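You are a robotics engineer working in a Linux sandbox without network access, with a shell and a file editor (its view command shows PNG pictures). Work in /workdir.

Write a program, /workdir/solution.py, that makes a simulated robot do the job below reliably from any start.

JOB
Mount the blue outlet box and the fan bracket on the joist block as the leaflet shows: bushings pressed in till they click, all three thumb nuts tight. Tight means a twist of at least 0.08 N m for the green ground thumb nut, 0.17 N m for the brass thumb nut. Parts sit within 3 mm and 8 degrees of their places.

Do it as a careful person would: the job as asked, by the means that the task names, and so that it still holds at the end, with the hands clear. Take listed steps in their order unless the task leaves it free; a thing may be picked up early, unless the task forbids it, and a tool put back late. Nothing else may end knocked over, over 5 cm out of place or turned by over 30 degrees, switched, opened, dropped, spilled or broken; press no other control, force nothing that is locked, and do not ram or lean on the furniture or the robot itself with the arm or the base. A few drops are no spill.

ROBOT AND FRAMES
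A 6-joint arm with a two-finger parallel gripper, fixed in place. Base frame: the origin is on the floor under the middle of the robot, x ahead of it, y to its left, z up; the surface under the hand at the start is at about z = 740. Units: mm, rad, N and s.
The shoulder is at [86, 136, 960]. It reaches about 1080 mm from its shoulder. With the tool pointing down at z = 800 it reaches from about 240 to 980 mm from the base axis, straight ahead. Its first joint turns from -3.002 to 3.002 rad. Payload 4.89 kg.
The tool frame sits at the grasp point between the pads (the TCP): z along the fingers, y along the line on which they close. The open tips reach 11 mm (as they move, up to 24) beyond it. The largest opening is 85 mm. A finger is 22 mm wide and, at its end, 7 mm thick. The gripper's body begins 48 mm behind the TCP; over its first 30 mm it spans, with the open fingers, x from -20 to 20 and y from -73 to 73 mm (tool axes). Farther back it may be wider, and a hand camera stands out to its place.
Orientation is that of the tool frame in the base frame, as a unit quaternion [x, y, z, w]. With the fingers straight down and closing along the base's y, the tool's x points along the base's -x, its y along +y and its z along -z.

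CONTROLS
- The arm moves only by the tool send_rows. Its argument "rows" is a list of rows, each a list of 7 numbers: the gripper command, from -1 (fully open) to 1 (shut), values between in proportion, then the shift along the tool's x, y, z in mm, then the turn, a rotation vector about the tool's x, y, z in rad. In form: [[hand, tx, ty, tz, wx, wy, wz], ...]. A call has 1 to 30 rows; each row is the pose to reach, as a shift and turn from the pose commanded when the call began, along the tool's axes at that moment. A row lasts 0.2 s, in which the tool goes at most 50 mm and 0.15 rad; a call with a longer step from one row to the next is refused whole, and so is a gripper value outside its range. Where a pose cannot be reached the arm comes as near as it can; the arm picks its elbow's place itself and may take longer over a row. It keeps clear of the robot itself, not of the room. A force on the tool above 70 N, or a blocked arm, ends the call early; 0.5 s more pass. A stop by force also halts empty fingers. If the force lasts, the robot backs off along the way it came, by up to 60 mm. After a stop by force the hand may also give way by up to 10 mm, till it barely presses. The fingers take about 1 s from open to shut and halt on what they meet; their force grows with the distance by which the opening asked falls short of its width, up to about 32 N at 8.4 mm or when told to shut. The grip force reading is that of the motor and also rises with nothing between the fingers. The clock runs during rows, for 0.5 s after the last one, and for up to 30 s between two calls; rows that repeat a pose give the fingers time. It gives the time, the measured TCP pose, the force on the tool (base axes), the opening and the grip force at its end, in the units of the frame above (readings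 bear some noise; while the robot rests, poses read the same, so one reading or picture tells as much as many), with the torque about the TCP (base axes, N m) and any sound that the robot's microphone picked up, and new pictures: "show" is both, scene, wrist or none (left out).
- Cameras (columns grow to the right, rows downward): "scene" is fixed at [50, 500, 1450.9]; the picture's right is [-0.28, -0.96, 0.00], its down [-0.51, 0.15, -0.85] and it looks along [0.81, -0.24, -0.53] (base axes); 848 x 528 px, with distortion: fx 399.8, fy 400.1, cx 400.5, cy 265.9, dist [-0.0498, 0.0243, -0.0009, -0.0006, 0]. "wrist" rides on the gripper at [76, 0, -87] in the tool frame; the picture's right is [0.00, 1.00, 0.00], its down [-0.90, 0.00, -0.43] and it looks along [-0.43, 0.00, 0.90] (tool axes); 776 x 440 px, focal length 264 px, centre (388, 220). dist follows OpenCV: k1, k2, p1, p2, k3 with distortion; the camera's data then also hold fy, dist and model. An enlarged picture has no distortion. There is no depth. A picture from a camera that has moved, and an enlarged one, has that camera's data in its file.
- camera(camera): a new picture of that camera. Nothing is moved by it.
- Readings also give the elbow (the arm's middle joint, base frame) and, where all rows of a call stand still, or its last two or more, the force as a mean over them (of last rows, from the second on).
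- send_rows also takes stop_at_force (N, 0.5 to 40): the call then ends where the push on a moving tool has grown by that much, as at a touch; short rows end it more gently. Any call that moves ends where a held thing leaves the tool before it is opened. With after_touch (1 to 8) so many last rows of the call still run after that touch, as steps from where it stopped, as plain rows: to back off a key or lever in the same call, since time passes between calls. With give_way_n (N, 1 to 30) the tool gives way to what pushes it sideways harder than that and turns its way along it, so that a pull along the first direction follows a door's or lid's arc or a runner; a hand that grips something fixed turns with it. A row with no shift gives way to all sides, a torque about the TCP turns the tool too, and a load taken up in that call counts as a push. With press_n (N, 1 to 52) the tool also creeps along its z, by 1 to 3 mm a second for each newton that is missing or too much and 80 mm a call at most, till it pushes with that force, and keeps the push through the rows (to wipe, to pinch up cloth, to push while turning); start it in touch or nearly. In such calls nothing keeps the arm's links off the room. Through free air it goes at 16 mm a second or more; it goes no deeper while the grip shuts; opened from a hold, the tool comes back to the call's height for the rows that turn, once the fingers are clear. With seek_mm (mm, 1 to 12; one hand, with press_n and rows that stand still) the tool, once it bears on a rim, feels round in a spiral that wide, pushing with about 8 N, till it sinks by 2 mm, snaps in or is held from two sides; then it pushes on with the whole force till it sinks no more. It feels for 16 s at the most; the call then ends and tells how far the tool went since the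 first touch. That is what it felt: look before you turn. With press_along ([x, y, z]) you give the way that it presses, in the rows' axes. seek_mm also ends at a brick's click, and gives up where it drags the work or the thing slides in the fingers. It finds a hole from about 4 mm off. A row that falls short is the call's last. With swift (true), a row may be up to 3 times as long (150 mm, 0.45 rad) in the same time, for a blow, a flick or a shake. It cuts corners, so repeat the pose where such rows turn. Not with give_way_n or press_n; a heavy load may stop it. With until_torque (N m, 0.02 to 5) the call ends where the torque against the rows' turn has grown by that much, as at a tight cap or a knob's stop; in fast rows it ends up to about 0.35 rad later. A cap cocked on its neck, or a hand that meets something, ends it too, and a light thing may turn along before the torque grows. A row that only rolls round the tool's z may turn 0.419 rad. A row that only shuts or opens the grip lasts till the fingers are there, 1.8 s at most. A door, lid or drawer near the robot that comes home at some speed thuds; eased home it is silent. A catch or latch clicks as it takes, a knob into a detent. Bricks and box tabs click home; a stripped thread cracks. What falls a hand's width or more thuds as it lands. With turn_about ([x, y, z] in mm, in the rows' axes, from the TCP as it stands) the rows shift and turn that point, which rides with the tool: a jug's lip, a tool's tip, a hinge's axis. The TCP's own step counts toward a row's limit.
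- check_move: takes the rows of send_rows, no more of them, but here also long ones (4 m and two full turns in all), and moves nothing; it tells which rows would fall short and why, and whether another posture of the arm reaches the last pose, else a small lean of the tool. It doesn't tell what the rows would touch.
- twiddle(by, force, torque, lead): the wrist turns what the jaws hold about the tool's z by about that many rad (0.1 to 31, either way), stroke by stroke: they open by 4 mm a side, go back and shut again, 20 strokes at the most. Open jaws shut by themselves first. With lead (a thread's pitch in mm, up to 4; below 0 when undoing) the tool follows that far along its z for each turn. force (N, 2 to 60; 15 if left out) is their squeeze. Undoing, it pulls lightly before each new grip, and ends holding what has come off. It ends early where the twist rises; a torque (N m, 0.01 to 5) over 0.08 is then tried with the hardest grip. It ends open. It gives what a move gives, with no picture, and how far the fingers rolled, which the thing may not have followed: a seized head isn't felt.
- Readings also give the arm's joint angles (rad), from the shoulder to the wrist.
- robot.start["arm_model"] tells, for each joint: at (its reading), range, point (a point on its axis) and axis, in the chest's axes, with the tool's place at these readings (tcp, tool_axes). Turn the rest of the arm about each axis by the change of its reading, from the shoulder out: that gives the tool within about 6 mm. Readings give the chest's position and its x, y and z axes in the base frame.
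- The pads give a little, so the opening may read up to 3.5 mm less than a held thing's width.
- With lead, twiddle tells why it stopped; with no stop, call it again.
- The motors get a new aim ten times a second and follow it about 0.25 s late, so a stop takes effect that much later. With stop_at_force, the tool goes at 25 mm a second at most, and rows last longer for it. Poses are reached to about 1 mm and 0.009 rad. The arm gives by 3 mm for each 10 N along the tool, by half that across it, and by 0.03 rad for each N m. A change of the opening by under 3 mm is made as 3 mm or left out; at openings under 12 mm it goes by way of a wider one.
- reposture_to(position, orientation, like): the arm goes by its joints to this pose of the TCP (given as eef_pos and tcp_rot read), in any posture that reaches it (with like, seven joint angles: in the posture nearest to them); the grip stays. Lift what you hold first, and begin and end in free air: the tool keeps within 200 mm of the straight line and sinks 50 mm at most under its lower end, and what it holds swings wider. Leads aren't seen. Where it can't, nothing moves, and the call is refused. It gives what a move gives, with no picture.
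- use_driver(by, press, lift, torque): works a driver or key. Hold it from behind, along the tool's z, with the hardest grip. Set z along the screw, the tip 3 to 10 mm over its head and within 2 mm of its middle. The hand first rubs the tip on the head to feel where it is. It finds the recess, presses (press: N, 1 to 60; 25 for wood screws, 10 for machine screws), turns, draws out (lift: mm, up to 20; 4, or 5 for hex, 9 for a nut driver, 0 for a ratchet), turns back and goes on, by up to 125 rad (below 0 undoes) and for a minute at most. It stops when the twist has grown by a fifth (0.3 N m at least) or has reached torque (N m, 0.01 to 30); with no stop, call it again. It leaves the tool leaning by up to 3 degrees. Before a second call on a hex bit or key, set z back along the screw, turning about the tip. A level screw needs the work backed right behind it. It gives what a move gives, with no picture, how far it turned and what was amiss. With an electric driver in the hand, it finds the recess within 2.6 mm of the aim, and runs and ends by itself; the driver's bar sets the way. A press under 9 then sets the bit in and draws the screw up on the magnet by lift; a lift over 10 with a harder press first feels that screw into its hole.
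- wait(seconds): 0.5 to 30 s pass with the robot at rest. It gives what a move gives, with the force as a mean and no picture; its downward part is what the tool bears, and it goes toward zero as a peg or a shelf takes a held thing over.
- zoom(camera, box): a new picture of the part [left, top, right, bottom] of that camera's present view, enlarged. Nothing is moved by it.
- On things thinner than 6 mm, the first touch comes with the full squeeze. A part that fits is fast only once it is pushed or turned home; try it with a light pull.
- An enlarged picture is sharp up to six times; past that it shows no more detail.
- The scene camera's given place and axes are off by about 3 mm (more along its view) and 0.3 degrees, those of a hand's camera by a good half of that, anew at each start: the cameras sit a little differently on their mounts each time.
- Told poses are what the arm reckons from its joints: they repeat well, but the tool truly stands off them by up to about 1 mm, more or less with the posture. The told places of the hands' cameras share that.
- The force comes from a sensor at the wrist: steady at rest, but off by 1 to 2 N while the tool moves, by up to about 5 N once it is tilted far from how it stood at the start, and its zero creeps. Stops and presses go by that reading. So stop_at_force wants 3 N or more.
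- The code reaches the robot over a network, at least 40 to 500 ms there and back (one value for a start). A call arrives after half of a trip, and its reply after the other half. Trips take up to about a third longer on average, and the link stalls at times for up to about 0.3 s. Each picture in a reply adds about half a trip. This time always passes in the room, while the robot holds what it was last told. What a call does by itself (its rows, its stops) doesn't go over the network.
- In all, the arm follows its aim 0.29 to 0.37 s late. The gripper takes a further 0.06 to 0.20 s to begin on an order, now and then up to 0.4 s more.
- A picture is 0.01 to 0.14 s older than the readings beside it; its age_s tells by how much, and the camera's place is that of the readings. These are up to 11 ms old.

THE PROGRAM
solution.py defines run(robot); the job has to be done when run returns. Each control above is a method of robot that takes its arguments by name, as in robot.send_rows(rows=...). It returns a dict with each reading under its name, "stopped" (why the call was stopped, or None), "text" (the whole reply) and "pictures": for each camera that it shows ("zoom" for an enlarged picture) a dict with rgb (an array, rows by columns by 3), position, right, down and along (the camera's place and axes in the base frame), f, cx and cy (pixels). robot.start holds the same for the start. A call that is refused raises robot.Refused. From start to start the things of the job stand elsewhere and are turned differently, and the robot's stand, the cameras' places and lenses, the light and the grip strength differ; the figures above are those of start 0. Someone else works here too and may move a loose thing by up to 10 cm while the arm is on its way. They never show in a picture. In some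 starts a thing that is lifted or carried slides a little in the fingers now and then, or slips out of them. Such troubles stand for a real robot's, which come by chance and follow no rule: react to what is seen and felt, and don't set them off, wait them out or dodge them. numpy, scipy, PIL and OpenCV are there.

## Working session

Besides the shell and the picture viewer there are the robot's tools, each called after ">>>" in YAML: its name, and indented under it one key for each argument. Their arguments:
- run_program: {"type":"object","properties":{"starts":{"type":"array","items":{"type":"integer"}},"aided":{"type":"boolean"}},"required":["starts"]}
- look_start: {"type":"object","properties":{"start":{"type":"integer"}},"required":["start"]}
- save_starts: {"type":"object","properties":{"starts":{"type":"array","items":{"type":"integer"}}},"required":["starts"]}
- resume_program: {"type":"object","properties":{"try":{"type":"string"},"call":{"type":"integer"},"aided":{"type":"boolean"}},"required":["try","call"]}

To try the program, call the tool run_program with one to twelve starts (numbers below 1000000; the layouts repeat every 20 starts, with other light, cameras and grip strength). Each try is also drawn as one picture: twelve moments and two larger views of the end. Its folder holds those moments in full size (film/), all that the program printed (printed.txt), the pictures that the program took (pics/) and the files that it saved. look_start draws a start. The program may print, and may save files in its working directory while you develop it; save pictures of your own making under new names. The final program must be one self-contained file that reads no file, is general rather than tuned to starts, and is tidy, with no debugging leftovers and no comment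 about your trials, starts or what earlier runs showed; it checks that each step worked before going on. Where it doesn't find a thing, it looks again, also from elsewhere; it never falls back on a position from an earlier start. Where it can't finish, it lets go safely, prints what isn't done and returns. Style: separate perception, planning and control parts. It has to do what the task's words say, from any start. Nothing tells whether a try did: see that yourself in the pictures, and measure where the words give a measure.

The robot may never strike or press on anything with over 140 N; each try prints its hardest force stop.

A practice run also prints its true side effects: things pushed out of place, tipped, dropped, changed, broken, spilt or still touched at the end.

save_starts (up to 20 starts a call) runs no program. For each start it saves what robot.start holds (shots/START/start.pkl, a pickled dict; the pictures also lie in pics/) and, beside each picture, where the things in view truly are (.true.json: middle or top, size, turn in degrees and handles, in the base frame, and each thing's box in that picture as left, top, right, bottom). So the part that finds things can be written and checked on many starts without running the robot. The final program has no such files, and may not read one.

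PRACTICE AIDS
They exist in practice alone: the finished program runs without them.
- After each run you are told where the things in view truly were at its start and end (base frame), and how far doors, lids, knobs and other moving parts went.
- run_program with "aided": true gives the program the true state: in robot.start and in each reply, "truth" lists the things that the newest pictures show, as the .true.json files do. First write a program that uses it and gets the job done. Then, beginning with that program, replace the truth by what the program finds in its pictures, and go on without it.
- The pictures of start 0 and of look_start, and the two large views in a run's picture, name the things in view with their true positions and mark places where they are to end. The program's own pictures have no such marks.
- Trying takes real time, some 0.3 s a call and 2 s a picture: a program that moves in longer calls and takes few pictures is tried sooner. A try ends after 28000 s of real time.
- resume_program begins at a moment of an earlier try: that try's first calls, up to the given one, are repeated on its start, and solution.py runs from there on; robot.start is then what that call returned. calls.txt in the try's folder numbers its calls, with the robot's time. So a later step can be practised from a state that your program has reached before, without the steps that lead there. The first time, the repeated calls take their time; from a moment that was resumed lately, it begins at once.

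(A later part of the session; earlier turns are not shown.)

```bash
cd /workdir && cat src/c_vision.py
```

```text
# ======================================================================================
# Perception: pictures and model fitting
# ======================================================================================

Body = namedtuple('Body', 'shape pose')
Fit = namedtuple('Fit', 'pose support merit')


class View:
    """A picture of the hand camera, with the camera's pose and what hides things in it."""

    def __init__(self, picture, tcp, mount, opening):
        axes = np.array([picture[name] for name in ('right', 'down', 'along')], float).T
        self.tool = pose(Rotation.from_matrix(axes).as_matrix() @ CAMERA_MOUNT[:3, :3].T, tcp)
        self.pose = self.tool @ mount
        self.hand = Body(fingers(round(opening)), self.tool)
        self.rgb = np.asarray(picture['rgb'], np.float32)
        self.f, self.centre = picture['f'], np.array([picture['cx'], picture['cy']]) - 0.5
        self.size = np.array(self.rgb.shape[1::-1])
        self.screens = []
        self.slopes = {}

    @property
    def eye(self):
        return self.pose[:3, 3]

    def project(self, points):
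        local = carry(inverse(self.pose), points)
        return self.centre + self.f * local[..., :2] / np.maximum(local[..., 2:], 1e-3)

    def ray(self, pixels):
        flat = (np.asarray(pixels, float) - self.centre) / self.f
        return unit(np.concatenate([flat, np.ones_like(flat[..., :1])], -1)) @ self.pose[:3, :3].T

    def on_plane(self, pixels, z):
        rays = self.ray(pixels)
        return self.eye + rays * (z - self.eye[2]) / rays[..., 2:]

    def holds(self, pixels, margin=0):
        return ((pixels >= margin) & (pixels <= self.size - 1 - margin)).all(-1)

    def scale_at(self, point):
        """Pixels per mm at a point."""
        return self.f / carry(inverse(self.pose), point)[2]

    def gradient(self, blur):
        """The colour gradient along columns and rows, in units of the picture's grain."""
        if blur not in self.slopes:
            smooth = cv2.GaussianBlur(self.rgb, (0, 0), blur)
            gx, gy = (cv2.Sobel(smooth, cv2.CV_32F, *order) for order in ((1, 0), (0, 1)))
            grain = np.percentile(np.sqrt((gx * gx + gy * gy).sum(2))[::3, ::3], 40) + 1.0
            self.slopes[blur] = gx / np.float32(grain), gy / np.float32(grain)
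        return self.slopes[blur]

    def directions(self, shrink):
        """The edges' doubled direction as (cos, sin) in a shrunk picture; 0 where it is plain."""
        if ('directions', shrink) not in self.slopes:
            small = cv2.resize(self.rgb, None, fx=shrink, fy=shrink, interpolation=cv2.INTER_AREA)
            small = cv2.GaussianBlur(small, (0, 0), 0.7)
            gx, gy = (cv2.Sobel(small, cv2.CV_32F, *order) for order in ((1, 0), (0, 1)))
            xx, yy, xy = (gx * gx).sum(2), (gy * gy).sum(2), (gx * gy).sum(2)
            grain = 9 * np.percentile(xx + yy, 40) + 400
            field = np.dstack([xx - yy, 2 * xy]) / (xx + yy + grain)[..., None]
            self.slopes['directions', shrink] = cv2.GaussianBlur(field, (0, 0), 0.7)
        return self.slopes['directions', shrink]

    def clear_of_hand(self):
        """A mask of the pixels that the robot's own fingers do not cover."""
        mask = np.zeros(self.rgb.shape[:2], np.uint8)
        for piece in self.hand.shape.solids:
            points = carry(self.tool, np.vstack([curve[0] for curve in piece.curves(3)]))
            ahead = points[(points - self.eye) @ self.pose[:3, 2] > 8]
            cv2.fillConvexPoly(mask, cv2.convexHull(self.project(ahead).astype(np.int32)), 1)
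        return ndimage.distance_transform_edt(mask == 0) > self.f / 22

    def screened(self, points):
        hidden = np.zeros(len(points), bool)
        for shape, place in [self.hand] + self.screens:
            back = inverse(place)
            hidden[~hidden] = shape.hides(carry(back, points[~hidden]), carry(back, self.eye))
        return hidden


def sample(image, pixels):
    pixels = np.asarray(pixels, np.float32)
    return cv2.remap(image, pixels[..., 0], pixels[..., 1], cv2.INTER_LINEAR,
                     borderMode=cv2.BORDER_REPLICATE)


def visible_edges(view, shape, place):
    points, tangents = shape.edges_from(carry(inverse(place), view.eye))
    world = carry(place, points)
    seen = view.holds(view.project(world), 4)
    seen[seen] = ~view.screened(world[seen])
    return points[seen], tangents[seen]


def draw_edges(view, place, points, tangents):
    """Where edge points fall in the picture, and their normals there."""
    pixels = view.project(carry(place, points))
    along = unit(view.project(carry(place, points + 0.1 * tangents)) - pixels)
    return pixels, np.stack([-along[..., 1], along[..., 0]], -1)


def find_edges(view, pixels, normals, reach):
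    """For each point: the offset along its normal to the likeliest edge, and a weight."""
    steps = np.arange(-np.ceil(reach) - 1, np.ceil(reach) + 1.5)
    grid = pixels[:, None] + steps[:, None] * normals[:, None]
    gx, gy = (sample(image, grid) for image in view.gradient(1.2))
    nx, ny = normals[:, 0, None, None], normals[:, 1, None, None]
    across = np.linalg.norm(gx * nx + gy * ny, axis=-1)
    lengthwise = np.linalg.norm(gx * ny - gy * nx, axis=-1)
    before, here, after = across[:, :-2], across[:, 1:-1], across[:, 2:]
    peak = (here > before) & (here >= after) & (here > 1.8 * lengthwise[:, 1:-1]) & (here > 1.8)
    weight = peak * here ** 2 / (here ** 2 + 9)
    best = np.argmax(weight * np.exp(-(steps[1:-1] / reach) ** 2 * 1.5), 1)
    a, b, c = (profile[np.arange(len(best)), best] for profile in (before, here, after))
    offsets = steps[1:-1][best] + np.clip((c - a) / np.maximum(2 * (2 * b - a - c), 1e-6), -1, 1)
    return offsets, weight[np.arange(len(best)), best]


def edge_equations(view, place, points, tangents, reach):
    """Misfits (px), weights, and their derivatives by the body's and the camera's twist."""
    pixels, normals = draw_edges(view, place, points, tangents)
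    offsets, weights = find_edges(view, pixels, normals, reach)
    relative = inverse(view.pose) @ place
    local = carry(relative, points)
    slope = np.c_[normals, -(normals * local[:, :2]).sum(1) / local[:, 2]] * view.f / local[:, 2:]
    own = slope @ relative[:3, :3]
    weights = weights / (1 + (offsets / (0.35 * reach)) ** 2)
    return (offsets, weights, np.c_[own, np.cross(points, own)],
            -np.c_[slope, np.cross(local, slope)])


def fit_pose(views, shape, place, reach=2.0, spread=(4, 4, 4, 0.2, 0.2, 0.2)):
    """Draws a shape onto the edges in the views, from a guess that is within reach (mm).

    spread tells how far each coordinate may leave the guess, in the shape's frame.
    support is the share of the visible edges that the pictures confirm; merit weighs the
    confirmed edges against the missing ones, to compare two fits of one shape.
    """
    guess, prior = place, np.diag(1 / np.square(spread))
    scales = [view.scale_at(carry(place, shape.middle)) for view in views]
    for step, share in enumerate((1, 1, 0.7, 0.5, 0.35, 0.25, 0.15, 0.1, 0, 0)):
        if step in (0, 3, 7):
            edges = [visible_edges(view, shape, place) for view in views]
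        matrix, vector = prior.copy(), -prior @ untwist(inverse(guess) @ place)
        confirmed = 0.0
        for view, scale, (points, tangents) in zip(views, scales, edges):
            if len(points):
                pixels = max(2.5, 0.25 * scale, share * reach * scale)
                offsets, weights, slopes, _ = edge_equations(view, place, points, tangents, pixels)
                matrix += slopes.T * weights @ slopes / pixels ** 2
                vector += slopes.T * weights @ offsets / pixels ** 2
                confirmed += np.minimum(2 * weights, 1).sum()
        place = place @ twist(np.linalg.solve(matrix, vector))
    count = sum(len(points) for points, _ in edges)
    return Fit(place, confirmed / max(count, 30), confirmed - 0.45 * count)


def slide(view, shape, guess, radius, normal=Z):
    """Slides a guess across the picture, within a plane, to where its edges match best."""
    middle = carry(guess, shape.middle)
    scale = view.scale_at(middle)
    shrink = min(1.0, 1 / round(max(1, 2 * scale * shape.radius ** 0.6 / 7)) * 2)
    points, tangents = shape.edges_from(carry(inverse(guess), view.eye))
    pixels, normals = draw_edges(view, guess, points, tangents)
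    doubled = np.c_[normals[:, 0] ** 2 - normals[:, 1] ** 2, 2 * normals[:, 0] * normals[:, 1]]
    span = int(np.ceil(radius * scale * shrink))
    field = np.pad(view.directions(shrink), ((2 * span + 1,) * 2, (2 * span + 1,) * 2, (0, 0)))
    corners = np.round((pixels + 0.5) * shrink - 0.5).astype(int) + span + 1
    corners = np.clip(corners, 0, np.array(field.shape[1::-1]) - 2 * span - 1)
    windows = np.lib.stride_tricks.sliding_window_view(field, (2 * span + 1,) * 2, (0, 1))
    scores = np.tensordot(doubled, windows[corners[:, 1], corners[:, 0]], 2)
    row, column = np.unravel_index(np.argmax(scores), scores.shape)
    ray = view.ray(view.project(middle) + (np.array([column, row]) - span) / shrink)
    moved = view.eye + ray * ((middle - view.eye) @ normal) / (ray @ normal)
    return scores[row, column] - 0.12 * len(points), shift(moved - middle) @ guess


def rock(view, shape, score, place, normal):
    """Turns a match about its own axes, in ever smaller steps, while that improves it."""
    for angle in np.array([8, 4, 2]) * DEG:
        for axis, sign in product((Z, X, Y), (1, -1)):
            turned = place @ shift(shape.middle) @ turn(sign * angle * axis) @ shift(-shape.middle)
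            score, place = max((score, place), slide(view, shape, turned, 6, normal),
                               key=lambda match: match[0])
    return place


def search(views, shape, guesses, radius, normal=Z, keep=4):
    """Fits of the most promising guesses, the best first. The first view leads."""
    matches = sorted((slide(views[0], shape, guess, radius, normal) for guess in guesses),
                     key=lambda match: -match[0])[:keep]
    fits = []
    for score, place in matches:
        if shape.radius > 40:
            place = rock(views[0], shape, score, place, normal)
        fit = fit_pose(views[:1], shape, place, 1.2 + shape.radius / 40, (6, 6, 6, 0.3, 0.3, 0.3))
        fits.append(fit_pose(views, shape, fit.pose, 1.5))
    return sorted(fits, key=lambda fit: -fit.merit)


def calibrate(views, shape, place):
    """The camera's true place on the hand, and the pose of the fixed shape in the views."""
    correction = np.eye(4)
    prior = np.diag(np.r_[np.zeros(6), 1 / np.square([2, 2, 2, 0.004, 0.004, 0.004])])
    edges = [visible_edges(view, shape, place) for view in views]
    for reach in (18, 18, 14, 10, 8, 6, 4, 4, 3, 3, 3):
        matrix, vector = prior.copy(), -prior @ np.r_[np.zeros(6), untwist(correction)]
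        for view, (points, tangents) in zip(views, edges):
            offsets, weights, own, lens = edge_equations(view, place, points, tangents, reach)
            slopes = np.c_[own, lens]
            matrix += slopes.T * weights @ slopes / reach ** 2
            vector += slopes.T * weights @ offsets / reach ** 2
        change = np.linalg.solve(matrix, vector)
        place, correction = place @ twist(change[:6]), correction @ twist(change[6:])
        for view in views:
            view.pose = view.tool @ CAMERA_MOUNT @ correction
    return CAMERA_MOUNT @ correction, place
```

```bash
cd /workdir && cat src/d_survey.py
```

```text
# ======================================================================================
# Perception: finding the board, the parts and the obstacles
# ======================================================================================

TALLEST_THING = 290


def tint(rgb):
    """A colour without its brightness: how much red and green exceed blue, in logarithms."""
    return np.log((rgb[..., :2] + 4) / (rgb[..., 2:] + 4))


def board_guesses(views, table, count=3):
    """Likely bench frames: where a grey board's outline stands out from the wooden table."""
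    cell, half = 8.0, 200
    grid = np.stack(np.meshgrid(*[np.arange(-half, half) * cell] * 2, indexing='ij'), -1)
    points = np.dstack([grid, np.full(grid.shape[:2], table + BOARD_TOP - TABLE_TOP)])
    total, weight = np.zeros((2, *grid.shape[:2]), np.float32)
    for view in views:
        pixels = view.project(points)
        clear = sample(view.clear_of_hand().astype(np.float32), pixels) > 0.99
        near = (300 / np.linalg.norm(points - view.eye, axis=-1)) ** 6 * clear * view.holds(pixels)
        total += near * tint(sample(cv2.blur(view.rgb, (3, 3)), pixels))[..., 0]
        weight += near
    seen = (weight > 1e-4).astype(np.float32)
    wood = total / np.maximum(weight, 1e-9)
    blur = lambda image: cv2.GaussianBlur(image, (0, 0), 8)
    contrast = np.clip(wood - blur(wood * seen) / (blur(seen) + 1e-6), -0.15, 0.15) * seen
    patch = grid[half - 55:half + 56, half - 55:half + 56]
    matches = []
    for angle in np.arange(0, 360, 4) * DEG:
        x, y = np.moveaxis(patch @ turn(angle * Z)[:2, :2], -1, 0)
        rim = np.maximum(np.abs(x - 25) - 120, np.abs(y) - 360)
        block = np.maximum(np.abs(x) - 68, np.abs(y) - 95)
        template = np.sign(rim) * (np.abs(rim) < 36) + 1.0 * (block < -10)
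        scores = cv2.filter2D(contrast, -1, template.astype(np.float32))
        scores[grid @ turn(angle * Z)[:2, 0] < 200] = 0
        spot = np.unravel_index(np.argmax(scores), scores.shape)
        matches.append((scores[spot], shift(*grid[spot], table - TABLE_TOP) @ turn(angle * Z)))
    frames = []
    for _, frame in sorted(matches, key=lambda match: -match[0]):
        if all(length(frame[:3, 3] - other[:3, 3]) > 60 for other in frames):
            frames.append(frame)
    return frames[:count]


def pixel_grid(view):
    return np.stack(np.meshgrid(*(np.arange(n) for n in view.size)), -1)


def board_rim(local):
    """The distance of bench points from the board's outline, below 0 inside it."""
    return np.maximum(np.abs(local[..., 0] - 25) - 120, np.abs(local[..., 1]) - 360)


def silhouette(view, bodies, growth=0):
    """A mask of the pixels within the bodies' outlines, grown by about so many mm."""
    mask = np.zeros(view.rgb.shape[:2], np.uint8)
    for shape, place in bodies:
        points = carry(place, shape.middle + (shape.points - shape.middle) * (1 + growth / shape.radius))
        if ((points - view.eye) @ view.pose[:3, 2]).min() > 10:
            cv2.fillConvexPoly(mask, cv2.convexHull(view.project(points).astype(np.int32)), 1)
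    return mask > 0


def bare_ground(view, bench):
    """A mask of the pixels that show only the table, the board and the kit."""
    pixels = pixel_grid(view)
    usable = view.clear_of_hand() & (view.ray(pixels)[..., 2] < -0.3)
    local = carry(inverse(bench.frame), view.on_plane(pixels, bench.table))
    rim = board_rim(local)
    smooth = cv2.GaussianBlur(view.rgb, (0, 0), 1.2)
    light, tints = np.log(smooth.mean(2) + 10), tint(smooth)
    layers = np.dstack([light, 1.5 * tints])
    steep = np.sqrt(sum(np.gradient(layers, axis=axis) ** 2 for axis in (0, 1)).sum(2))
    bare = usable & (rim < 8)
    border = usable & (rim > 10) & (rim < 60) & (local[..., 0] < 150)
    if border.sum() > 200:
        woody = ((np.linalg.norm(tints - np.median(tints[border], axis=0), axis=-1) < 0.2)
                 & (light > np.median(light[border]) - 0.7) & (steep < 0.05))
        labels, count = ndimage.label(ndimage.binary_opening(usable & woody))
        in_front = np.bincount(labels[local[..., 0] < 130], minlength=count + 1) > 1200
        bare |= ndimage.binary_dilation(in_front[labels] & (labels > 0), iterations=2)
    bare |= silhouette(view, bench.standing(), 8)
    disc = cv2.getStructuringElement(cv2.MORPH_ELLIPSE, (13, 13))
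    return usable & (cv2.morphologyEx(bare.astype(np.uint8), cv2.MORPH_CLOSE, disc) > 0)


def obstacle_heights(views, bench):
    """How high things may rise over the table: no ray to bare ground passes through them.

    What cannot be seen through is taken to rise away from the robot no more steeply than a
    propped leaflet, and a wall is taken to stand where the table ends.
    """
    cells = np.stack(np.meshgrid(*(np.arange(n) + 0.5 for n in bench.CELLS[:2]), indexing='ij'), -1)
    local = bench.CORNER + np.dstack([cells, 0 * cells[..., 0]]) * bench.CELL
    ground = carry(bench.frame, local)
    levels = np.arange(0, TALLEST_THING, bench.CELL)
    taken = np.ones((*ground.shape[:2], len(levels)), bool)
    for view in views:
        bare = np.pad(bare_ground(view, bench), 1).astype(np.float32)
        for index, level in enumerate(levels):
            taken[..., index] &= sample(bare, view.project(ground + level * Z) + 1) < 0.9
    table = ~taken[..., 0]
    rows = np.flatnonzero(table.mean(1) > 0.25)
    heights = np.zeros(table.shape)
    for row in range(rows[0] + 2, rows[-1] + 1):
        cap = np.maximum(heights[row - 1] + 2.2 * bench.CELL, 50)
        heights[row] = ((levels + bench.CELL) * (taken[row] & (levels < cap[:, None]))).max(1)
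        heights[row] = np.minimum(heights[row], cap)
    heights[rows[-1] + 1:] = np.inf
    return heights


def board_grey(views, bench):
    """The board's colour in the pictures, against which other colours are judged."""
    points = carry(bench.frame, [(x, y, BOARD_TOP) for x in range(-80, 140, 20)
                                 for y in range(-340, 350, 20) if abs(y) > 130])
    colours = []
    for view in views:
        pixels = view.project(points)
        clear = sample(view.clear_of_hand().astype(np.float32), pixels[None])[0] > 0.9
        colours.append(sample(view.rgb, pixels[None])[0][clear & view.holds(pixels)])
    return np.median(np.vstack(colours), axis=0)


def looks(colour, rgb, grey):
    """Which pixels may show a thing of the named colour."""
    red, green = np.moveaxis(tint(rgb) - tint(grey), -1, 0)
    neutral = (red > -0.3) & (np.abs(red - 1.3 * green) < 0.25)
    return {'red': red - green > 0.55,
            'green': (green - red > 0.25) & (green > 0.25),
            'blue': (red < -0.3) & (green < -0.15),
            'brass': (red > 0.75) & (green > 0.5) & (red - green < 0.55),
            'white': neutral & (red < 0.35),
            'steel': neutral & (red < 0.7),
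            'black': neutral & (red < 0.6)}[colour]


def contrasts(view, bench, span):
    """How much lighter each pixel is than the ground around it, and how different in tint."""
    if ('contrasts', span) not in view.slopes:
        scale = view.scale_at(view.on_plane(view.size / 2, bench.table))
        shrink = min(1.0, 21 / (scale * span))
        shrunk = lambda image: cv2.resize(image.astype(np.float32), None, fx=shrink, fy=shrink,
                                          interpolation=cv2.INTER_AREA)
        pixels, back = pixel_grid(view), inverse(bench.frame)
        top, foot = (board_rim(carry(back, view.on_plane(pixels, bench.table + z))) for z in (9, 0))
        clear = view.clear_of_hand() & ~silhouette(view, view.screens[:2], 2)
        smooth = cv2.GaussianBlur(view.rgb, (0, 0), 0.8)
        light, colour = np.zeros((2, *top.shape), np.float32) + [[[np.inf]]]
        board, table = top < -2, np.minimum(top, foot) > 2
        for own, other in ((board, table), (table, board)):
            unknown = shrunk(own & clear) < 0.99
            if not unknown.all():
                nearest = ndimage.distance_transform_edt(unknown, None, False, True)
                filled = shrunk(view.rgb)[tuple(nearest)].astype(np.uint8)
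                ground = cv2.resize(cv2.medianBlur(filled, 21).astype(np.float32), tuple(view.size))
                lighter = np.log((smooth.mean(2) + 8) / (ground.mean(2) + 8))
                unlike = np.linalg.norm(tint(smooth) - tint(ground), axis=-1)
                better = ~other & (np.hypot(lighter, unlike) < np.hypot(light, colour))
                light[better], colour[better] = lighter[better], unlike[better]
        light[~board & ~table] = np.maximum(light[~board & ~table], 0)
        view.slopes['contrasts', span] = [np.where(clear & np.isfinite(image), image, 0)
                                          for image in (light, colour)]
    return view.slopes['contrasts', span]


def evidence_of(view, kind, bench):
    """From 0 to 1, how much each pixel stands out from the ground in a part's colour."""
    coloured = looks(kind.colour, cv2.GaussianBlur(view.rgb, (0, 0), 0.8), bench.grey)
    if kind.colour in ('blue', 'red', 'green', 'brass'):
        return coloured.astype(np.float32)
    light, colour = contrasts(view, bench, 200 if kind in LARGE else 80)
    shade = {'black': 1.3, 'steel': 0.6, 'white': 0.0}[kind.colour]
    contrast = np.hypot(np.maximum(light * (kind.colour != 'black'), -shade * light), colour)
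    return (coloured * np.clip(contrast / 0.15 - 1, 0, 1)).astype(np.float32)


def sightings(view, kind, bench):
    """(strength, point) of the spots that may be a part of a kind."""
    scale = view.scale_at(view.on_plane(view.size / 2, bench.table))
    known = [body for body in view.screens if body.shape is not PEGS]
    evidence = evidence_of(view, kind, bench) * (view.clear_of_hand() & ~silhouette(view, known, 2))
    spread = kind.shape.radius * scale / 3
    evidence = cv2.GaussianBlur(evidence, (0, 0), spread)
    peaks = (evidence == ndimage.maximum_filter(evidence, int(4 * spread))) & (evidence > 0.15)
    found = []
    for strength, ray in zip(evidence[peaks], view.ray(np.argwhere(peaks)[:, ::-1])):
        if ray[2] < -0.5:
            point = bench.hit(view.eye, ray) + ray * kind.shape.middle[2] / ray[2]
            if kind in LARGE or bench.room_gaps(point[None])[0] > -16:
                found.append((strength * ray[2] ** 2, point))
    return found


STANDING, LYING, LEANING = ((5, 5, 0.7, 0.004, 0.004, 0.3), (0.7, 5, 5, 0.3, 0.01, 0.3),
                            (5, 5, 5, 0.2, 0.2, 0.3))


def postures(kind, may_lean):
    """(rotation, spread) for the ways in which a part can rest."""
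    if kind in LARGE:
        return [(turn(angle * DEG * Z), LEANING if may_lean else STANDING)
                for angle in range(0, 180 if kind is OUTLET_BOX else 360, 10)]
    ways = [(turn(side * np.pi * X), STANDING) for side in range(2 - kind.flips)]
    tilts = [(90, 15, LYING)] * (kind is not WIDE_WASHER)
    if may_lean:
        tilts += [(tilt, 30, LEANING) for tilt in ((20, 40, 75) if tilts else (20, 40))]
    for tilt, step, spread in tilts:
        ways += [(turn(angle * DEG * Z) @ turn(tilt * DEG * Y), spread)
                 for angle in range(0, 180 if kind.flips and tilt == 90 else 360, step)]
    return ways


def rested(view, shape, place, bench):
    """The pose moved along the line of sight until the part bears on what lies under it."""
    sight = carry(place, shape.middle) - view.eye
    for _ in range(3):
        place = shift(-bench.hover(carry(place, shape.points)) * sight / sight[2]) @ place
    return place


def stands_out(view, kind, place, bench):
    """From 0 to 1, how well a part's outline holds what shows in its colour, and all of it."""
    evidence, body = evidence_of(view, kind, bench), [Body(kind.shape, place)]
    inside = silhouette(view, body)
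    around = silhouette(view, body, 5) & ~silhouette(view, body, 1.5)
    if kind.colour == 'steel':
        around &= contrasts(view, bench, 80)[0] > -0.1
    filled = min(evidence[inside].sum() / (inside.sum() + 1) / (0.4 if kind.colour in ('steel', 'black') else 0.7), 1)
    share = float(filled * (1 - evidence[around].sum() / (around.sum() + 20)))
    return share ** 0.4 if kind is FAN_BRACKET else share


def recognise(view, kind, point, bench, radius):
    """The likeliest pose of a part within a radius of a point, with how sure that is."""
    shape, ray = kind.shape, unit(point - view.eye)
    foot = bench.hit(view.eye, ray)
    may_lean = (abs(board_rim(carry(inverse(bench.frame), point))) < shape.radius + 8
                or gaps(view.screens, point[None], 100)[0] < shape.radius + 2)
    matches = []
    for rotation, spread in postures(kind, may_lean):
        height = foot[2] - carry(rotation, shape.points - shape.middle)[:, 2].min()
        middle = foot + ray * (height - foot[2]) / ray[2]
        guess = shift(middle) @ rotation @ shift(-shape.middle)
        matches.append((*slide(view, shape, guess, radius), spread))
    matches.sort(key=lambda match: -match[0])
    fits = []
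    for spread in (STANDING, LYING, LEANING):
        for score, place, _ in [match for match in matches if match[2] is spread][:2]:
            if kind in LARGE and may_lean:
                place = rock(view, shape, score, place, Z)
            for reach in (1.2 + shape.radius / 40, 1.0):
                fit = fit_pose([view], shape, rested(view, shape, place, bench), reach, spread)
                place = fit.pose
            fits.append((fit, spread))
    if kind in LARGE:
        fit, spread = max(fits, key=lambda pair: pair[0].merit)
        twin = fit.pose @ turn(np.pi / (2 if kind is OUTLET_BOX else 1) * Z)
        fits.append((fit_pose([view], shape, twin, 2.0, spread), spread))
    things = []
    for fit, spread in fits:
        place = rested(view, shape, fit.pose, bench)
        sureness = float(fit.support * stands_out(view, kind, fit.pose, bench))
        if length(place[:3, 3] - fit.pose[:3, 3]) > 3 + 0.03 * length(point - view.eye):
            sureness /= 2
        merit = (fit.merit + 20) * sureness * (0.85 if spread is LEANING else 1)
        things.append((merit, Thing(kind, right_way_up(kind, place), sureness)))
    return max(things, key=lambda pair: pair[0])[1]


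def triangulate(views, kind, guesses, bench):
    """The part's pose that suits all views best, with how sure the least sure view is of it."""
    shape = kind.shape
    fits = [fit_pose(views, shape, fit_pose(views, shape, guess, 2.5).pose, 1.0) for guess in guesses]
    place = right_way_up(kind, max(fits, key=lambda fit: fit.merit).pose)
    if tilt_of(place) < (1.2 if kind in LARGE else 4.5) * DEG:
        middle = shift(carry(place, shape.middle))
        upright = middle @ swing(place[:3, 2], Z) @ inverse(middle) @ place
        place = fit_pose(views, shape, upright, 1.0, (4, 4, 4, 1e-4, 1e-4, 0.2)).pose
    sureness = min(support_of(view, shape, place) * stands_out(view, kind, place, bench)
                   for view in views)
    return Thing(kind, place, sureness * (abs(bench.hover(carry(place, shape.points))) < 4))


def support_of(view, shape, place):
    """How well a picture confirms a pose, allowing for the arm's small errors."""
    return fit_pose([view], shape, place, 0.8, (0.3, 0.3, 0.3, 0.005, 0.005, 0.005)).support


def right_way_up(kind, place):
    if kind.flips and place[2, 2] < 0:
        return place @ shift(kind.shape.middle) @ turn(np.pi * X) @ shift(-kind.shape.middle)
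    return place


def find_parts(views, wanted, bench):
    """What passes for parts in the views, the surest first; wanted counts them by kind."""
    found = []
    for view in views:
        view.screens = bench.standing()
    for kind, count in wanted.items():
        seen = [(*sighting, view) for view in views for sighting in sightings(view, kind, bench)]
        tried, sure, size = [], [], kind.shape.radius
        for _, point, view in sorted(seen, key=lambda sighting: -sighting[0]):
            if len(sure) >= count or len(tried) >= (8 if kind in LARGE else 30):
                break
            settled = [thing.middle for thing in found if thing.sureness > 0.7]
            if sum(length(point - old) < size for old in tried + 3 * settled) < 3:
                tried.append(point)
                found.append(recognise(view, kind, point, bench, 0.3 * size + 6))
                sure += found[-1:] * (found[-1].sureness > 0.7)
    distinct = []
    for thing in sorted(found, key=lambda thing: -thing.sureness):
        if thing.sureness > 0.3 and all(
                length(thing.middle - other.middle)
                > 0.55 * (thing.kind.shape.radius + other.kind.shape.radius) for other in distinct):
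            distinct.append(thing)
    return distinct


def held_part(view, kind, grip):
    """The fit of a part in the fingers, in the tool frame; it may have slid between the pads."""
    shape, tool, large = kind.shape, view.tool, kind in LARGE
    firm = (3, 3, 1.5, 0.03, 0.03, 0.05) if large else (2, 0.2, 0.3, 0.01, 0.01, 0.01)
    loose = (4, 4, 4, 0.2, 0.2, 0.2) if large else (3, 0.2, 3, 0.01, 0.2, 0.01)
    fit = fit_pose([view], shape, tool @ grip, 1.5, firm)
    if fit.support < 0.75:
        pads = shift(0, 0, tip_reach(kind.width) - 5)
        guesses = [tool @ pads @ shift(0, 0, down) @ turn(angle * DEG * Y) @ inverse(pads) @ grip
                   for down in (-3, 0, 3, 6) for angle in range(-24, 25, 6 if large else 12)]
        matches = sorted((slide(view, shape, guess, 6, tool[:3, 2]) for guess in guesses),
                         key=lambda match: -match[0])
        for _, place in matches[:3]:
            aside = ((inverse(tool) @ place)[1, 3] - grip[1, 3]) * tool[:3, 1]
            other = fit_pose([view], shape, shift(-aside) @ place, 1.5, loose)
            if other.support > max(fit.support + 0.15, 0.5):
                fit = other
    return fit._replace(pose=inverse(tool) @ fit.pose)


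def drift_of(view, body):
    """How far sideways a known body shows from where the arm's readings put it."""
    fit = fit_pose([view], *body, 1.2, (0.8, 0.8, 0.01, 1e-4, 1e-4, 1e-4))
    return (fit.pose - body.pose)[:3, 3] * (fit.support > 0.4)
```

```bash
cd /workdir && cat src/e_bench.py src/f_plan.py
```

```text
# ======================================================================================
# Planning: what stands where, and where the arm can go
# ======================================================================================

class Trouble(Exception):
    """A step did not work as planned."""


class NotFound(Trouble):
    """A part cannot be found, wherever one looks."""


class Thing:
    """A loose part, or what may be one."""

    def __init__(self, kind, place, sureness=1.0):
        self.kind, self.pose, self.sureness = kind, place, sureness
        self.failed_grasps = []

    @property
    def body(self):
        return Body(self.kind.shape, self.pose)

    @property
    def middle(self):
        return carry(self.pose, self.kind.shape.middle)


def gaps(bodies, points, limit):
    """The distances of points from the nearest body, up to a limit."""
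    result = np.full(len(points), float(limit))
    for shape, place in bodies:
        near = ((points - carry(place, shape.middle)) ** 2).sum(1) < (shape.radius + limit) ** 2
        if near.any():
            result[near] = np.minimum(result[near],
                                      shape.distance(carry(inverse(place), points[near])))
    return result


class Bench:
    """The work place: table, board and block, the parts on them, and the room's other things."""

    CELL = 8.0
    CORNER = np.array([-480.0, -880.0, TABLE_TOP])
    CELLS = (150, 220, 70)

    def __init__(self, block):
        self.block = block
        self.frame = shift(block[:3, 3]) @ turn(heading(block[:3, 0]) * Z)
        self.loose, self.mounted = [], []
        self.grey = np.full(3, 100.0)
        self.room = np.full(self.CELLS, 200, np.float32)

    @property
    def table(self):
        return self.frame[2, 3] + TABLE_TOP

    def standing(self, but=None):
        """The block and the parts, mounted or loose."""
        return self.fixed(but) + [thing.body for thing in self.loose if thing is not but]

    def fixed(self, but=None):
        return ([Body(BLOCK, self.block), Body(BLOCK_FOOT, self.block), Body(PEGS, self.frame)]
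                + [thing.body for thing in self.mounted if thing is not but])

    def set_heights(self, heights):
        """Takes a map of how far the room's other things rise over the table."""
        levels = (np.arange(self.CELLS[2]) + 0.5) * self.CELL
        taken = heights[..., None] > levels
        outside, inside = (ndimage.distance_transform_edt(mask) for mask in (~taken, taken))
        self.room = (np.where(taken, 0.5 - inside, outside - 0.5) * self.CELL).astype(np.float32)

    def room_gaps(self, points):
        cells = (carry(inverse(self.frame), points) - self.CORNER) / self.CELL - 0.5
        return ndimage.map_coordinates(self.room, cells.T, order=1, mode='nearest')

    def ground_gaps(self, points):
        return np.minimum(BOARD.distance(carry(inverse(self.frame), points)),
                          points[:, 2] - self.table)

    def gaps(self, points, but=None, limit=40):
        """Distances from the table and from all things of the kit."""
        return np.minimum(gaps(self.standing(but), points, limit), self.ground_gaps(points))

    def hit(self, start, direction):
        """Where a ray first meets the table, the board, the block or what is mounted on it."""
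        fixed = [Body(BOARD, self.frame)] + self.fixed()
        end = (self.table - start[2]) / direction[2]
        steps = np.arange(end, max(0, end + 170 / direction[2]), -0.5)[::-1]
        points = start + steps[:, None] * direction
        inside = gaps(fixed, points, 1) < 0
        return points[np.argmax(inside) if inside.any() else -1]

    def hover(self, points):
        """How far a part's points float over the table and all that is fixed on it."""
        return np.minimum(gaps(self.fixed(), points, 40), self.ground_gaps(points)).min()

    def ground(self, point):
        return self.hit(np.r_[point[:2], self.table + 170], -Z)[2]

    def open_sight(self, eye, point, but=None):
        """Whether nothing stands between an eye and a point."""
        line = point + np.arange(25, length(eye - point), 3)[:, None] * unit(eye - point)
        return self.gaps(line, but).min() > 5 and self.room_gaps(line).min() > 0


class Kinematics:
    """The arm's joints, from the robot's own description of them."""

    def __init__(self, start):
        model = start['arm_model']
        self.used = [i for i, axis in enumerate(model['axis']) if any(axis)]
        self.chest = pose(np.array(start['chest axes']).T, start['chest position'])
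        self.at, self.range, self.points, self.axes = (
            np.array(model[name], float)[self.used] for name in ('at', 'range', 'point', 'axis'))
        self.tool = pose(Rotation.from_matrix(np.array(model['tool_axes']).T).as_matrix(),
                         model['tcp'])
        elbow, wrist, offset, _ = self.points[2:]
        knuckle = carry(self.tool, -242 * Z)
        self.balls = [(2, np.linspace(elbow, wrist, 7)), (3, np.linspace(wrist, offset, 3)),
                      (4, np.linspace(offset, knuckle, 3))]

    def links(self, joints):
        link, links = self.chest, []
        for angle, point, axis in zip(joints - self.at, self.points, self.axes):
            step = turn(angle * unit(axis))
            step[:3, 3] = point - step[:3, :3] @ point
            link = link @ step
            links.append(link)
        return links

    def forward(self, joints):
        return self.links(joints)[-1] @ self.tool

    def spine(self, joints):
        """Points in the middle of the forearm and the wrist."""
        links = self.links(joints)
        return np.vstack([carry(links[index], points) for index, points in self.balls])

    def solve(self, goal, joints=None):
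        """The joint angles for a tool pose, elbow up; None where it is out of easy reach."""
        if joints is None:
            wrist = carry(goal, -242 * Z)
            base = heading(wrist[:2] - self.points[0, :2]) - 135 / length(wrist[:2])
            upright = swing(goal[:3, 2], -Z) @ goal
            joints = np.array([base, 0.2, 1.9, 2.1, np.pi / 2,
                               wrap(base - heading(-upright[:3, 0]))])
        for _ in range(25):
            links = self.links(joints)
            tool = links[-1] @ self.tool
            miss = np.r_[goal[:3, 3] - tool[:3, 3],
                         300 * cv2.Rodrigues(goal[:3, :3] @ tool[:3, :3].T)[0].ravel()]
            if length(miss) < 0.05:
                joints[5] = wrap(joints[5])
                easy = ((joints > self.range[:, 0] + 0.06) & (joints < self.range[:, 1] - 0.06))
                return joints if easy.all() and joints[2] > 0.3 and np.sin(joints[4]) > 0.3 else None
            axes = np.array([link[:3, :3] @ axis for link, axis in zip(links, self.axes)])
            arms = tool[:3, 3] - [carry(link, point) for link, point in zip(links, self.points)]
            slopes = np.c_[np.cross(axes, arms), 300 * axes].T
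            step = np.linalg.solve(slopes.T @ slopes + 4 * np.eye(6), slopes.T @ miss)
            joints = joints + step / max(1, np.abs(step).max() / 0.5)
        return None


# tool: the hand's pose; opening: the jaws' on the way there; lean: the angle about the tool's y
# between the fingers and the part's axis (0: straight, so it can be mounted as it is held);
# part: of the part's like poses, the one that suits the hand.
Grasp = namedtuple('Grasp', 'tool opening lean part')
# grip: the part's pose in the tool frame.
Load = namedtuple('Load', 'thing grip')

CAMERA_UP_LIMIT, CAMERA_DOWN_LIMIT = 60 * DEG, 36 * DEG
STANDOFF, TALLEST_PART = 40.0, 60.0


def hand_down(facing):
    """The hand pointing down, its camera looking towards a heading."""
    return turn(facing * Z) @ turn(np.pi * Y)


def cheapest(options, extra_cost):
    """The option of least cost, from (cost, option) pairs and a dear function that adds to it."""
    best, least = None, np.inf
    for cost, option in sorted(options, key=lambda pair: pair[0]):
        if cost >= least:
            break
        cost += extra_cost(option)
        if cost < least:
            best, least = option, cost
    return best


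class Planner:
    """Chooses ways, viewpoints, grasps and places that keep the arm clear of everything."""

    def __init__(self, kinematics, bench):
        self.kinematics, self.bench = kinematics, bench

    def arm_gap(self, joints):
        spine = self.kinematics.spine(joints)
        return min(self.bench.gaps(spine, limit=90).min(), self.bench.room_gaps(spine).min()) - 52

    def crowding(self, tools, opening, but=None, wanted=8.0):
        """The cost of coming nearer to things than wanted; infinite for a touch or out of reach."""
        points, margins = hand_points(round(opening))
        nearest = wanted
        for tool in tools:
            world = carry(tool, points)
            if (self.bench.ground_gaps(world) - margins).min() < 0:
                return np.inf
            kit = (gaps(self.bench.standing(but), world, 30) - margins).min()
            joints = self.kinematics.solve(tool) if kit >= 0 else None
            if joints is None or self.kinematics.spine(joints)[:, 2].min() < self.bench.table + 70:
                return np.inf
            room = (self.bench.room_gaps(world) - margins).min()
            nearest = min(nearest, kit, room, self.arm_gap(joints))
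        return wanted - nearest + 3 * max(0, -nearest)

    def turns_freely(self, tool):
        """Whether the hand reaches a pose and can turn a little either way there."""
        joints = self.kinematics.solve(tool)
        return joints is not None and abs(joints[5]) < self.kinematics.range[5, 1] - 0.25

    def way_gap(self, way, opening, load, floor=0.0):
        """The least gap along a way, given as joint angles; floor is a height to keep over."""
        points, least = hand_points(round(opening))[0][::3], np.inf
        if load:
            points = np.vstack([points, carry(load.grip, load.thing.kind.shape.points[::2])])
        for joints in way:
            world = carry(self.kinematics.forward(joints), points)
            least = min(least, self.bench.gaps(world, load and load.thing).min(),
                        self.bench.room_gaps(world).min(), self.arm_gap(joints) + 10,
                        world[:, 2].min() - floor)
        return least

    def rise(self, start, height):
        """Joint angles from a pose up to a height, drawing in where the arm is stretched."""
        way, place = [self.kinematics.solve(start)], start
        while way[0] is not None and place[2, 3] < height - 0.1:
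            up = min(20, height - place[2, 3]) * Z
            inward = unit(place[:3, 3] * (-1, -1, 0))
            steps = (shift(up + pull * inward) @ place for pull in (0, 8, 20, -15))
            solved = ((step, self.kinematics.solve(step, way[-1])) for step in steps)
            place, joints = next(((p, j) for p, j in solved if j is not None), (None, None))
            if joints is None:
                break
            way.append(joints)
        return way

    def way(self, start, goal, opening, load=None):
        """Poses from start to goal: up, across as low as is safe, and down."""
        best, widest = None, -np.inf
        for height in max(start[2, 3], goal[2, 3]) + np.array([0, 35, 70, 110, 160, 220, 280]):
            up, down = self.rise(start, height), self.rise(goal, height)[::-1]
            if up[0] is None or down[-1] is None:
                break
            turning = np.abs(down[0] - up[-1]) * (50, 50, 40, 20, 20, 7)
            across = np.linspace(up[-1], down[0], 3 + int(turning.max()))
            ends = min(self.way_gap([end], opening, load) for end in (up[0], down[-1]))
            gap = self.way_gap(across, opening, load, self.bench.table + TALLEST_PART)
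            gap += min(0, self.way_gap(up + down, opening, load) - min(ends, 15) + 2)
            if length(start[:3, 3] - goal[:3, 3]) < 25 and gap > ends - 3:
                gap = np.inf
            if gap > widest + 3:
                best, widest = up + list(across[1:-1]) + down, gap
            if gap > 20:
                break
        if best is None:
            raise Trouble('no way leads there')
        return [self.kinematics.forward(joints) for joints in best[1:-1]] + [goal]

    def viewpoint(self, point, distance, opening, facing=None, slant=25 * DEG, pitch=0.0, but=None):
        """A hand pose from which the camera sees a point, as nearly as possible as asked.

        slant is the angle of the line of sight from the plumb line, pitch that of the fingers.
        """
        facing = heading(point) if facing is None else facing
        options = []
        for aside, steeper, lean, farther in product(range(-150, 181, 30), (0, -15, 12, 25),
                                                     (0, 15, -15, 30), (1, 1.25, 1.55, 2)):
            sight, fingers_out = slant + steeper * DEG, pitch + lean * DEG
            if -8 * DEG < sight - fingers_out < 39 * DEG:
                hand = hand_down(facing + aside * DEG)
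                eye = point - distance * farther * (hand @ turn(-sight * Y))[:3, 2]
                tool = hand @ turn(-fingers_out * Y)
                tool[:3, 3] = eye - tool[:3, :3] @ CAMERA_MOUNT[:3, 3]
                cost = abs(aside) / 15 + abs(steeper) / 5 + abs(lean) / 5 + 12 * (farther - 1)
                options.append((cost, tool))

        def extra_cost(tool):
            hidden = not self.bench.open_sight(carry(tool, CAMERA_MOUNT[:3, 3]), point, but)
            return self.crowding([tool], opening, wanted=22) + 25 * hidden

        tool = cheapest(options, extra_cost)
        if tool is None:
            raise Trouble('no viewpoint within reach')
        return tool

    def grasp(self, thing, seats):
        """The best grasp of a part that is to go to one of the seats, unlike those that failed."""
        kind = thing.kind
        options = large_grasps(thing) if kind in LARGE else round_grasps(thing)
        outward = unit(thing.middle * (1, 1, 0))
        options = [(cost + 2 * (1 + grasp.tool[:3, 0] @ outward) + 2 * tilt_of(-grasp.tool)
                    + sum(15 for old in thing.failed_grasps
                          if length((old - grasp.tool)[:3, :3]) < 0.6), grasp)
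                   for cost, grasp in options]

        def extra_cost(grasp):
            hold = inverse(grasp.part) @ grasp.tool
            if kind in LARGE and not any(self.turns_freely(seat @ hold) for seat in seats):
                return np.inf
            closed = self.crowding([grasp.tool], kind.width, thing, wanted=0)
            if closed == np.inf:
                return closed
            way = [grasp.tool @ shift(0, 0, -back) for back in (0, STANDOFF / 2, STANDOFF)]
            return closed + self.crowding(way, grasp.opening, thing)

        grasp = cheapest(options, extra_cost)
        if grasp is None:
            raise Trouble(f'the hand cannot get at the {kind.name}')
        return grasp

    def set_down(self, load, near):
        """A hand pose that stands the held part on a free spot, as upright as the hand allows."""
        bench, kind = self.bench, load.thing.kind
        lean = np.arctan2(load.grip[0, 2], -load.grip[2, 2])
        pitch = np.clip(lean, -CAMERA_DOWN_LIMIT, CAMERA_UP_LIMIT)
        spots = carry(bench.frame, [(x, y, TABLE_TOP + 12) for x in range(-230, 130, 20)
                                    for y in range(-420, 460, 20)])
        local = carry(inverse(bench.frame), spots)
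        edge = np.abs(np.maximum(np.abs(local[:, 0] - 25) - 120, np.abs(local[:, 1]) - 360))
        space = np.minimum(gaps(bench.standing(load.thing), spots, 130), bench.room_gaps(spots))
        reach = np.hypot(spots[:, 0], spots[:, 1])
        costs = (np.linalg.norm(spots - near, axis=1) / 60 + np.maximum(110 - space, 0) / 6
                 + np.maximum(np.abs(reach - 590) - 130, 0) / 8)
        costs[(edge < kind.shape.radius + 18) | (space < kind.shape.radius + 25)] = np.inf
        options = []
        for index in np.argsort(costs)[:40]:
            for aside, less in product(range(-150, 181, 30), (0, 6, 15)):
                eased = pitch - np.sign(pitch) * min(abs(pitch), less * DEG)
                tool = hand_down(heading(spots[index]) + aside * DEG) @ turn(eased * Y)
                part = carry(tool @ load.grip, kind.shape.points)
                pads = carry(tool, fingers(round(kind.width)).points)
                tool[:2, 3] = spots[index, :2] - part.mean(0)[:2]
                tool[2, 3] = bench.ground(spots[index]) - min(part[:, 2].min(), pads[:, 2].min()) + 2
                options.append((costs[index] + abs(aside) / 45 + less, tool))
        tool = cheapest(options, lambda tool: self.crowding(
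            [tool, shift(25 * Z) @ tool, tool @ shift(0, 0, -STANDOFF)], kind.width + 10,
            load.thing, wanted=15))
        if tool is None:
            raise Trouble(f'no room to set the {kind.name} down')
        return tool

    def seat_turn(self, load, seats, opening, lift):
        """Of the like poses of a part on its seat, the one at which the hand has most room."""
        points, options = hand_points(round(opening))[0], []
        for seat in seats:
            tool = shift(lift * Z) @ seat @ inverse(load.grip)
            options.append((1 + tool[:3, 0] @ unit(seat[:3, 3] * (1, 1, 0)), (seat, tool)))

        def extra_cost(option):
            tool = option[1]
            if self.kinematics.solve(tool) is None:
                return np.inf
            tight = np.maximum(4 - gaps(self.bench.fixed(), carry(tool, points), 10), 0)
            return ((tight ** 2).sum() / 20
                    + self.crowding([shift(70 * Z) @ tool], opening, load.thing, wanted=0))

        best = cheapest(options, extra_cost)
        if best is None:
            raise Trouble(f'the hand cannot bring the {load.thing.kind.name} to its place')
        return best[0]


def straight_grasp(kind, place):
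    """The hand along the part's axis, closing along the part's y."""
    return place @ shift(0, 0, kind.tips + tip_reach(kind.width)) @ turn(np.pi * Y)


def large_grasps(thing):
    """(cost, grasp) pairs: the bracket by its ring, the box by one of its walls."""
    kind = thing.kind
    if kind is FAN_BRACKET:
        holds = [(turn((side + spin) * DEG * Z), 12, abs(spin) / 10)
                 for side in (0, 180) for spin in (0, -30, 30)]
    else:
        holds = [(turn(wall * np.pi / 2 * Z) @ shift(0, 58, 0) @ turn(side * np.pi * Z), 18, 0)
                 for wall in range(4) for side in (0, 1)]
    return [(cost + abs(lean) / 2 + 5 * bool(lean),
             Grasp(thing.pose @ hold @ shift(0, 0, kind.tips + 5) @ turn(lean * DEG * Y)
                   @ straight_grasp(kind, shift(0, 0, -kind.tips - 5 + abs(lean) / 8)),
                   kind.width + spare, lean * DEG, thing.pose))
            for hold, spare, cost in holds for lean in (0, -12, 12, -24, 24)]


def round_grasps(thing):
    """(cost, grasp) pairs for a turned part, however it lies."""
    kind, options = thing.kind, []
    middle = kind.shape.middle
    flipped = thing.pose @ shift(middle) @ turn(np.pi * X) @ shift(-middle)
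    floor = carry(thing.pose, kind.shape.points)[:, 2].min()
    for place in (thing.pose, flipped)[:1 + kind.flips]:
        tilt = tilt_of(place)
        level = heading(place[2, :2])
        if np.sin(tilt) < 0.2:
            spins = np.arange(0, 360, 15)
        else:
            spins = np.add.outer((0, 180), (0, -12, 12, -25, 25) if tilt < 1 else (0,)).ravel()
        for spin, lean in product(spins, np.arange(-180, 181, 6)):
            part = place @ turn((level + spin * DEG) * Z)
            turned = part @ turn((np.pi + lean * DEG) * Y)
            if not (turned[2, 2] < -np.cos(CAMERA_UP_LIMIT)
                    and turned[2, 0] > -np.sin(CAMERA_DOWN_LIMIT)):
                continue
            hold = straight_grasp(kind, part) if lean == 0 else leaning_grasp(kind, part, lean, floor)
            if hold is None:
                continue
            left = max(0, lean * DEG - CAMERA_UP_LIMIT, -lean * DEG - CAMERA_DOWN_LIMIT)
            cost = (12 + abs(lean) / 30 + 25 * left) * bool(lean) + 6 * abs(turned[2, 1])
            for spare, tight in ((12, 0), (6, 3)):
                options.append((cost + tight, Grasp(hold, kind.width + spare, lean * DEG, part)))
    return options


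def leaning_grasp(kind, part, lean, floor):
    """The hand at an angle to the part's axis, with as much of the part as can be on the pads."""
    tool = part @ turn((np.pi + lean * DEG) * Y)
    tip = tip_reach(kind.width)
    spots = np.array([(x, 0, tip - depth) for x in np.arange(-8, 9, 1.0)
                      for depth in np.arange(0, 16, 1.0)])
    positions = carry(part, np.mean(kind.band) * Z) - spots @ tool[:3, :3].T
    corners = positions[:, None] + np.array([(x, 0, tip) for x in (-11, 11)]) @ tool[:3, :3].T
    underside = ((corners - part[:3, 3]) @ part[:3, 2]).min(1)
    along = np.linspace(-0.5, 0.5, 15)[:, None] * np.ptp(kind.band) * (part[:3, 2] @ tool[:3, :3])
    line = spots[:, None] + along
    inset = np.minimum(PAD_HALF_WIDTH - np.abs(line[..., 0]), tip - line[..., 2])
    bearing = np.clip(inset, 0, 2.5).mean(1) / 2.5 * np.ptp(kind.band)
    merit = np.minimum(bearing, 12) + np.minimum(underside - 1, 0) * (abs(lean) <= 66)
    merit[(corners[..., 2].min(1) < floor + 1.5) | (bearing < min(3, np.ptp(kind.band) / 2))] = -99
    best = np.argmax(merit - 0.02 * np.abs(spots[:, 0]))
    return pose(tool[:3, :3], positions[best]) if merit[best] > -99 else None
```

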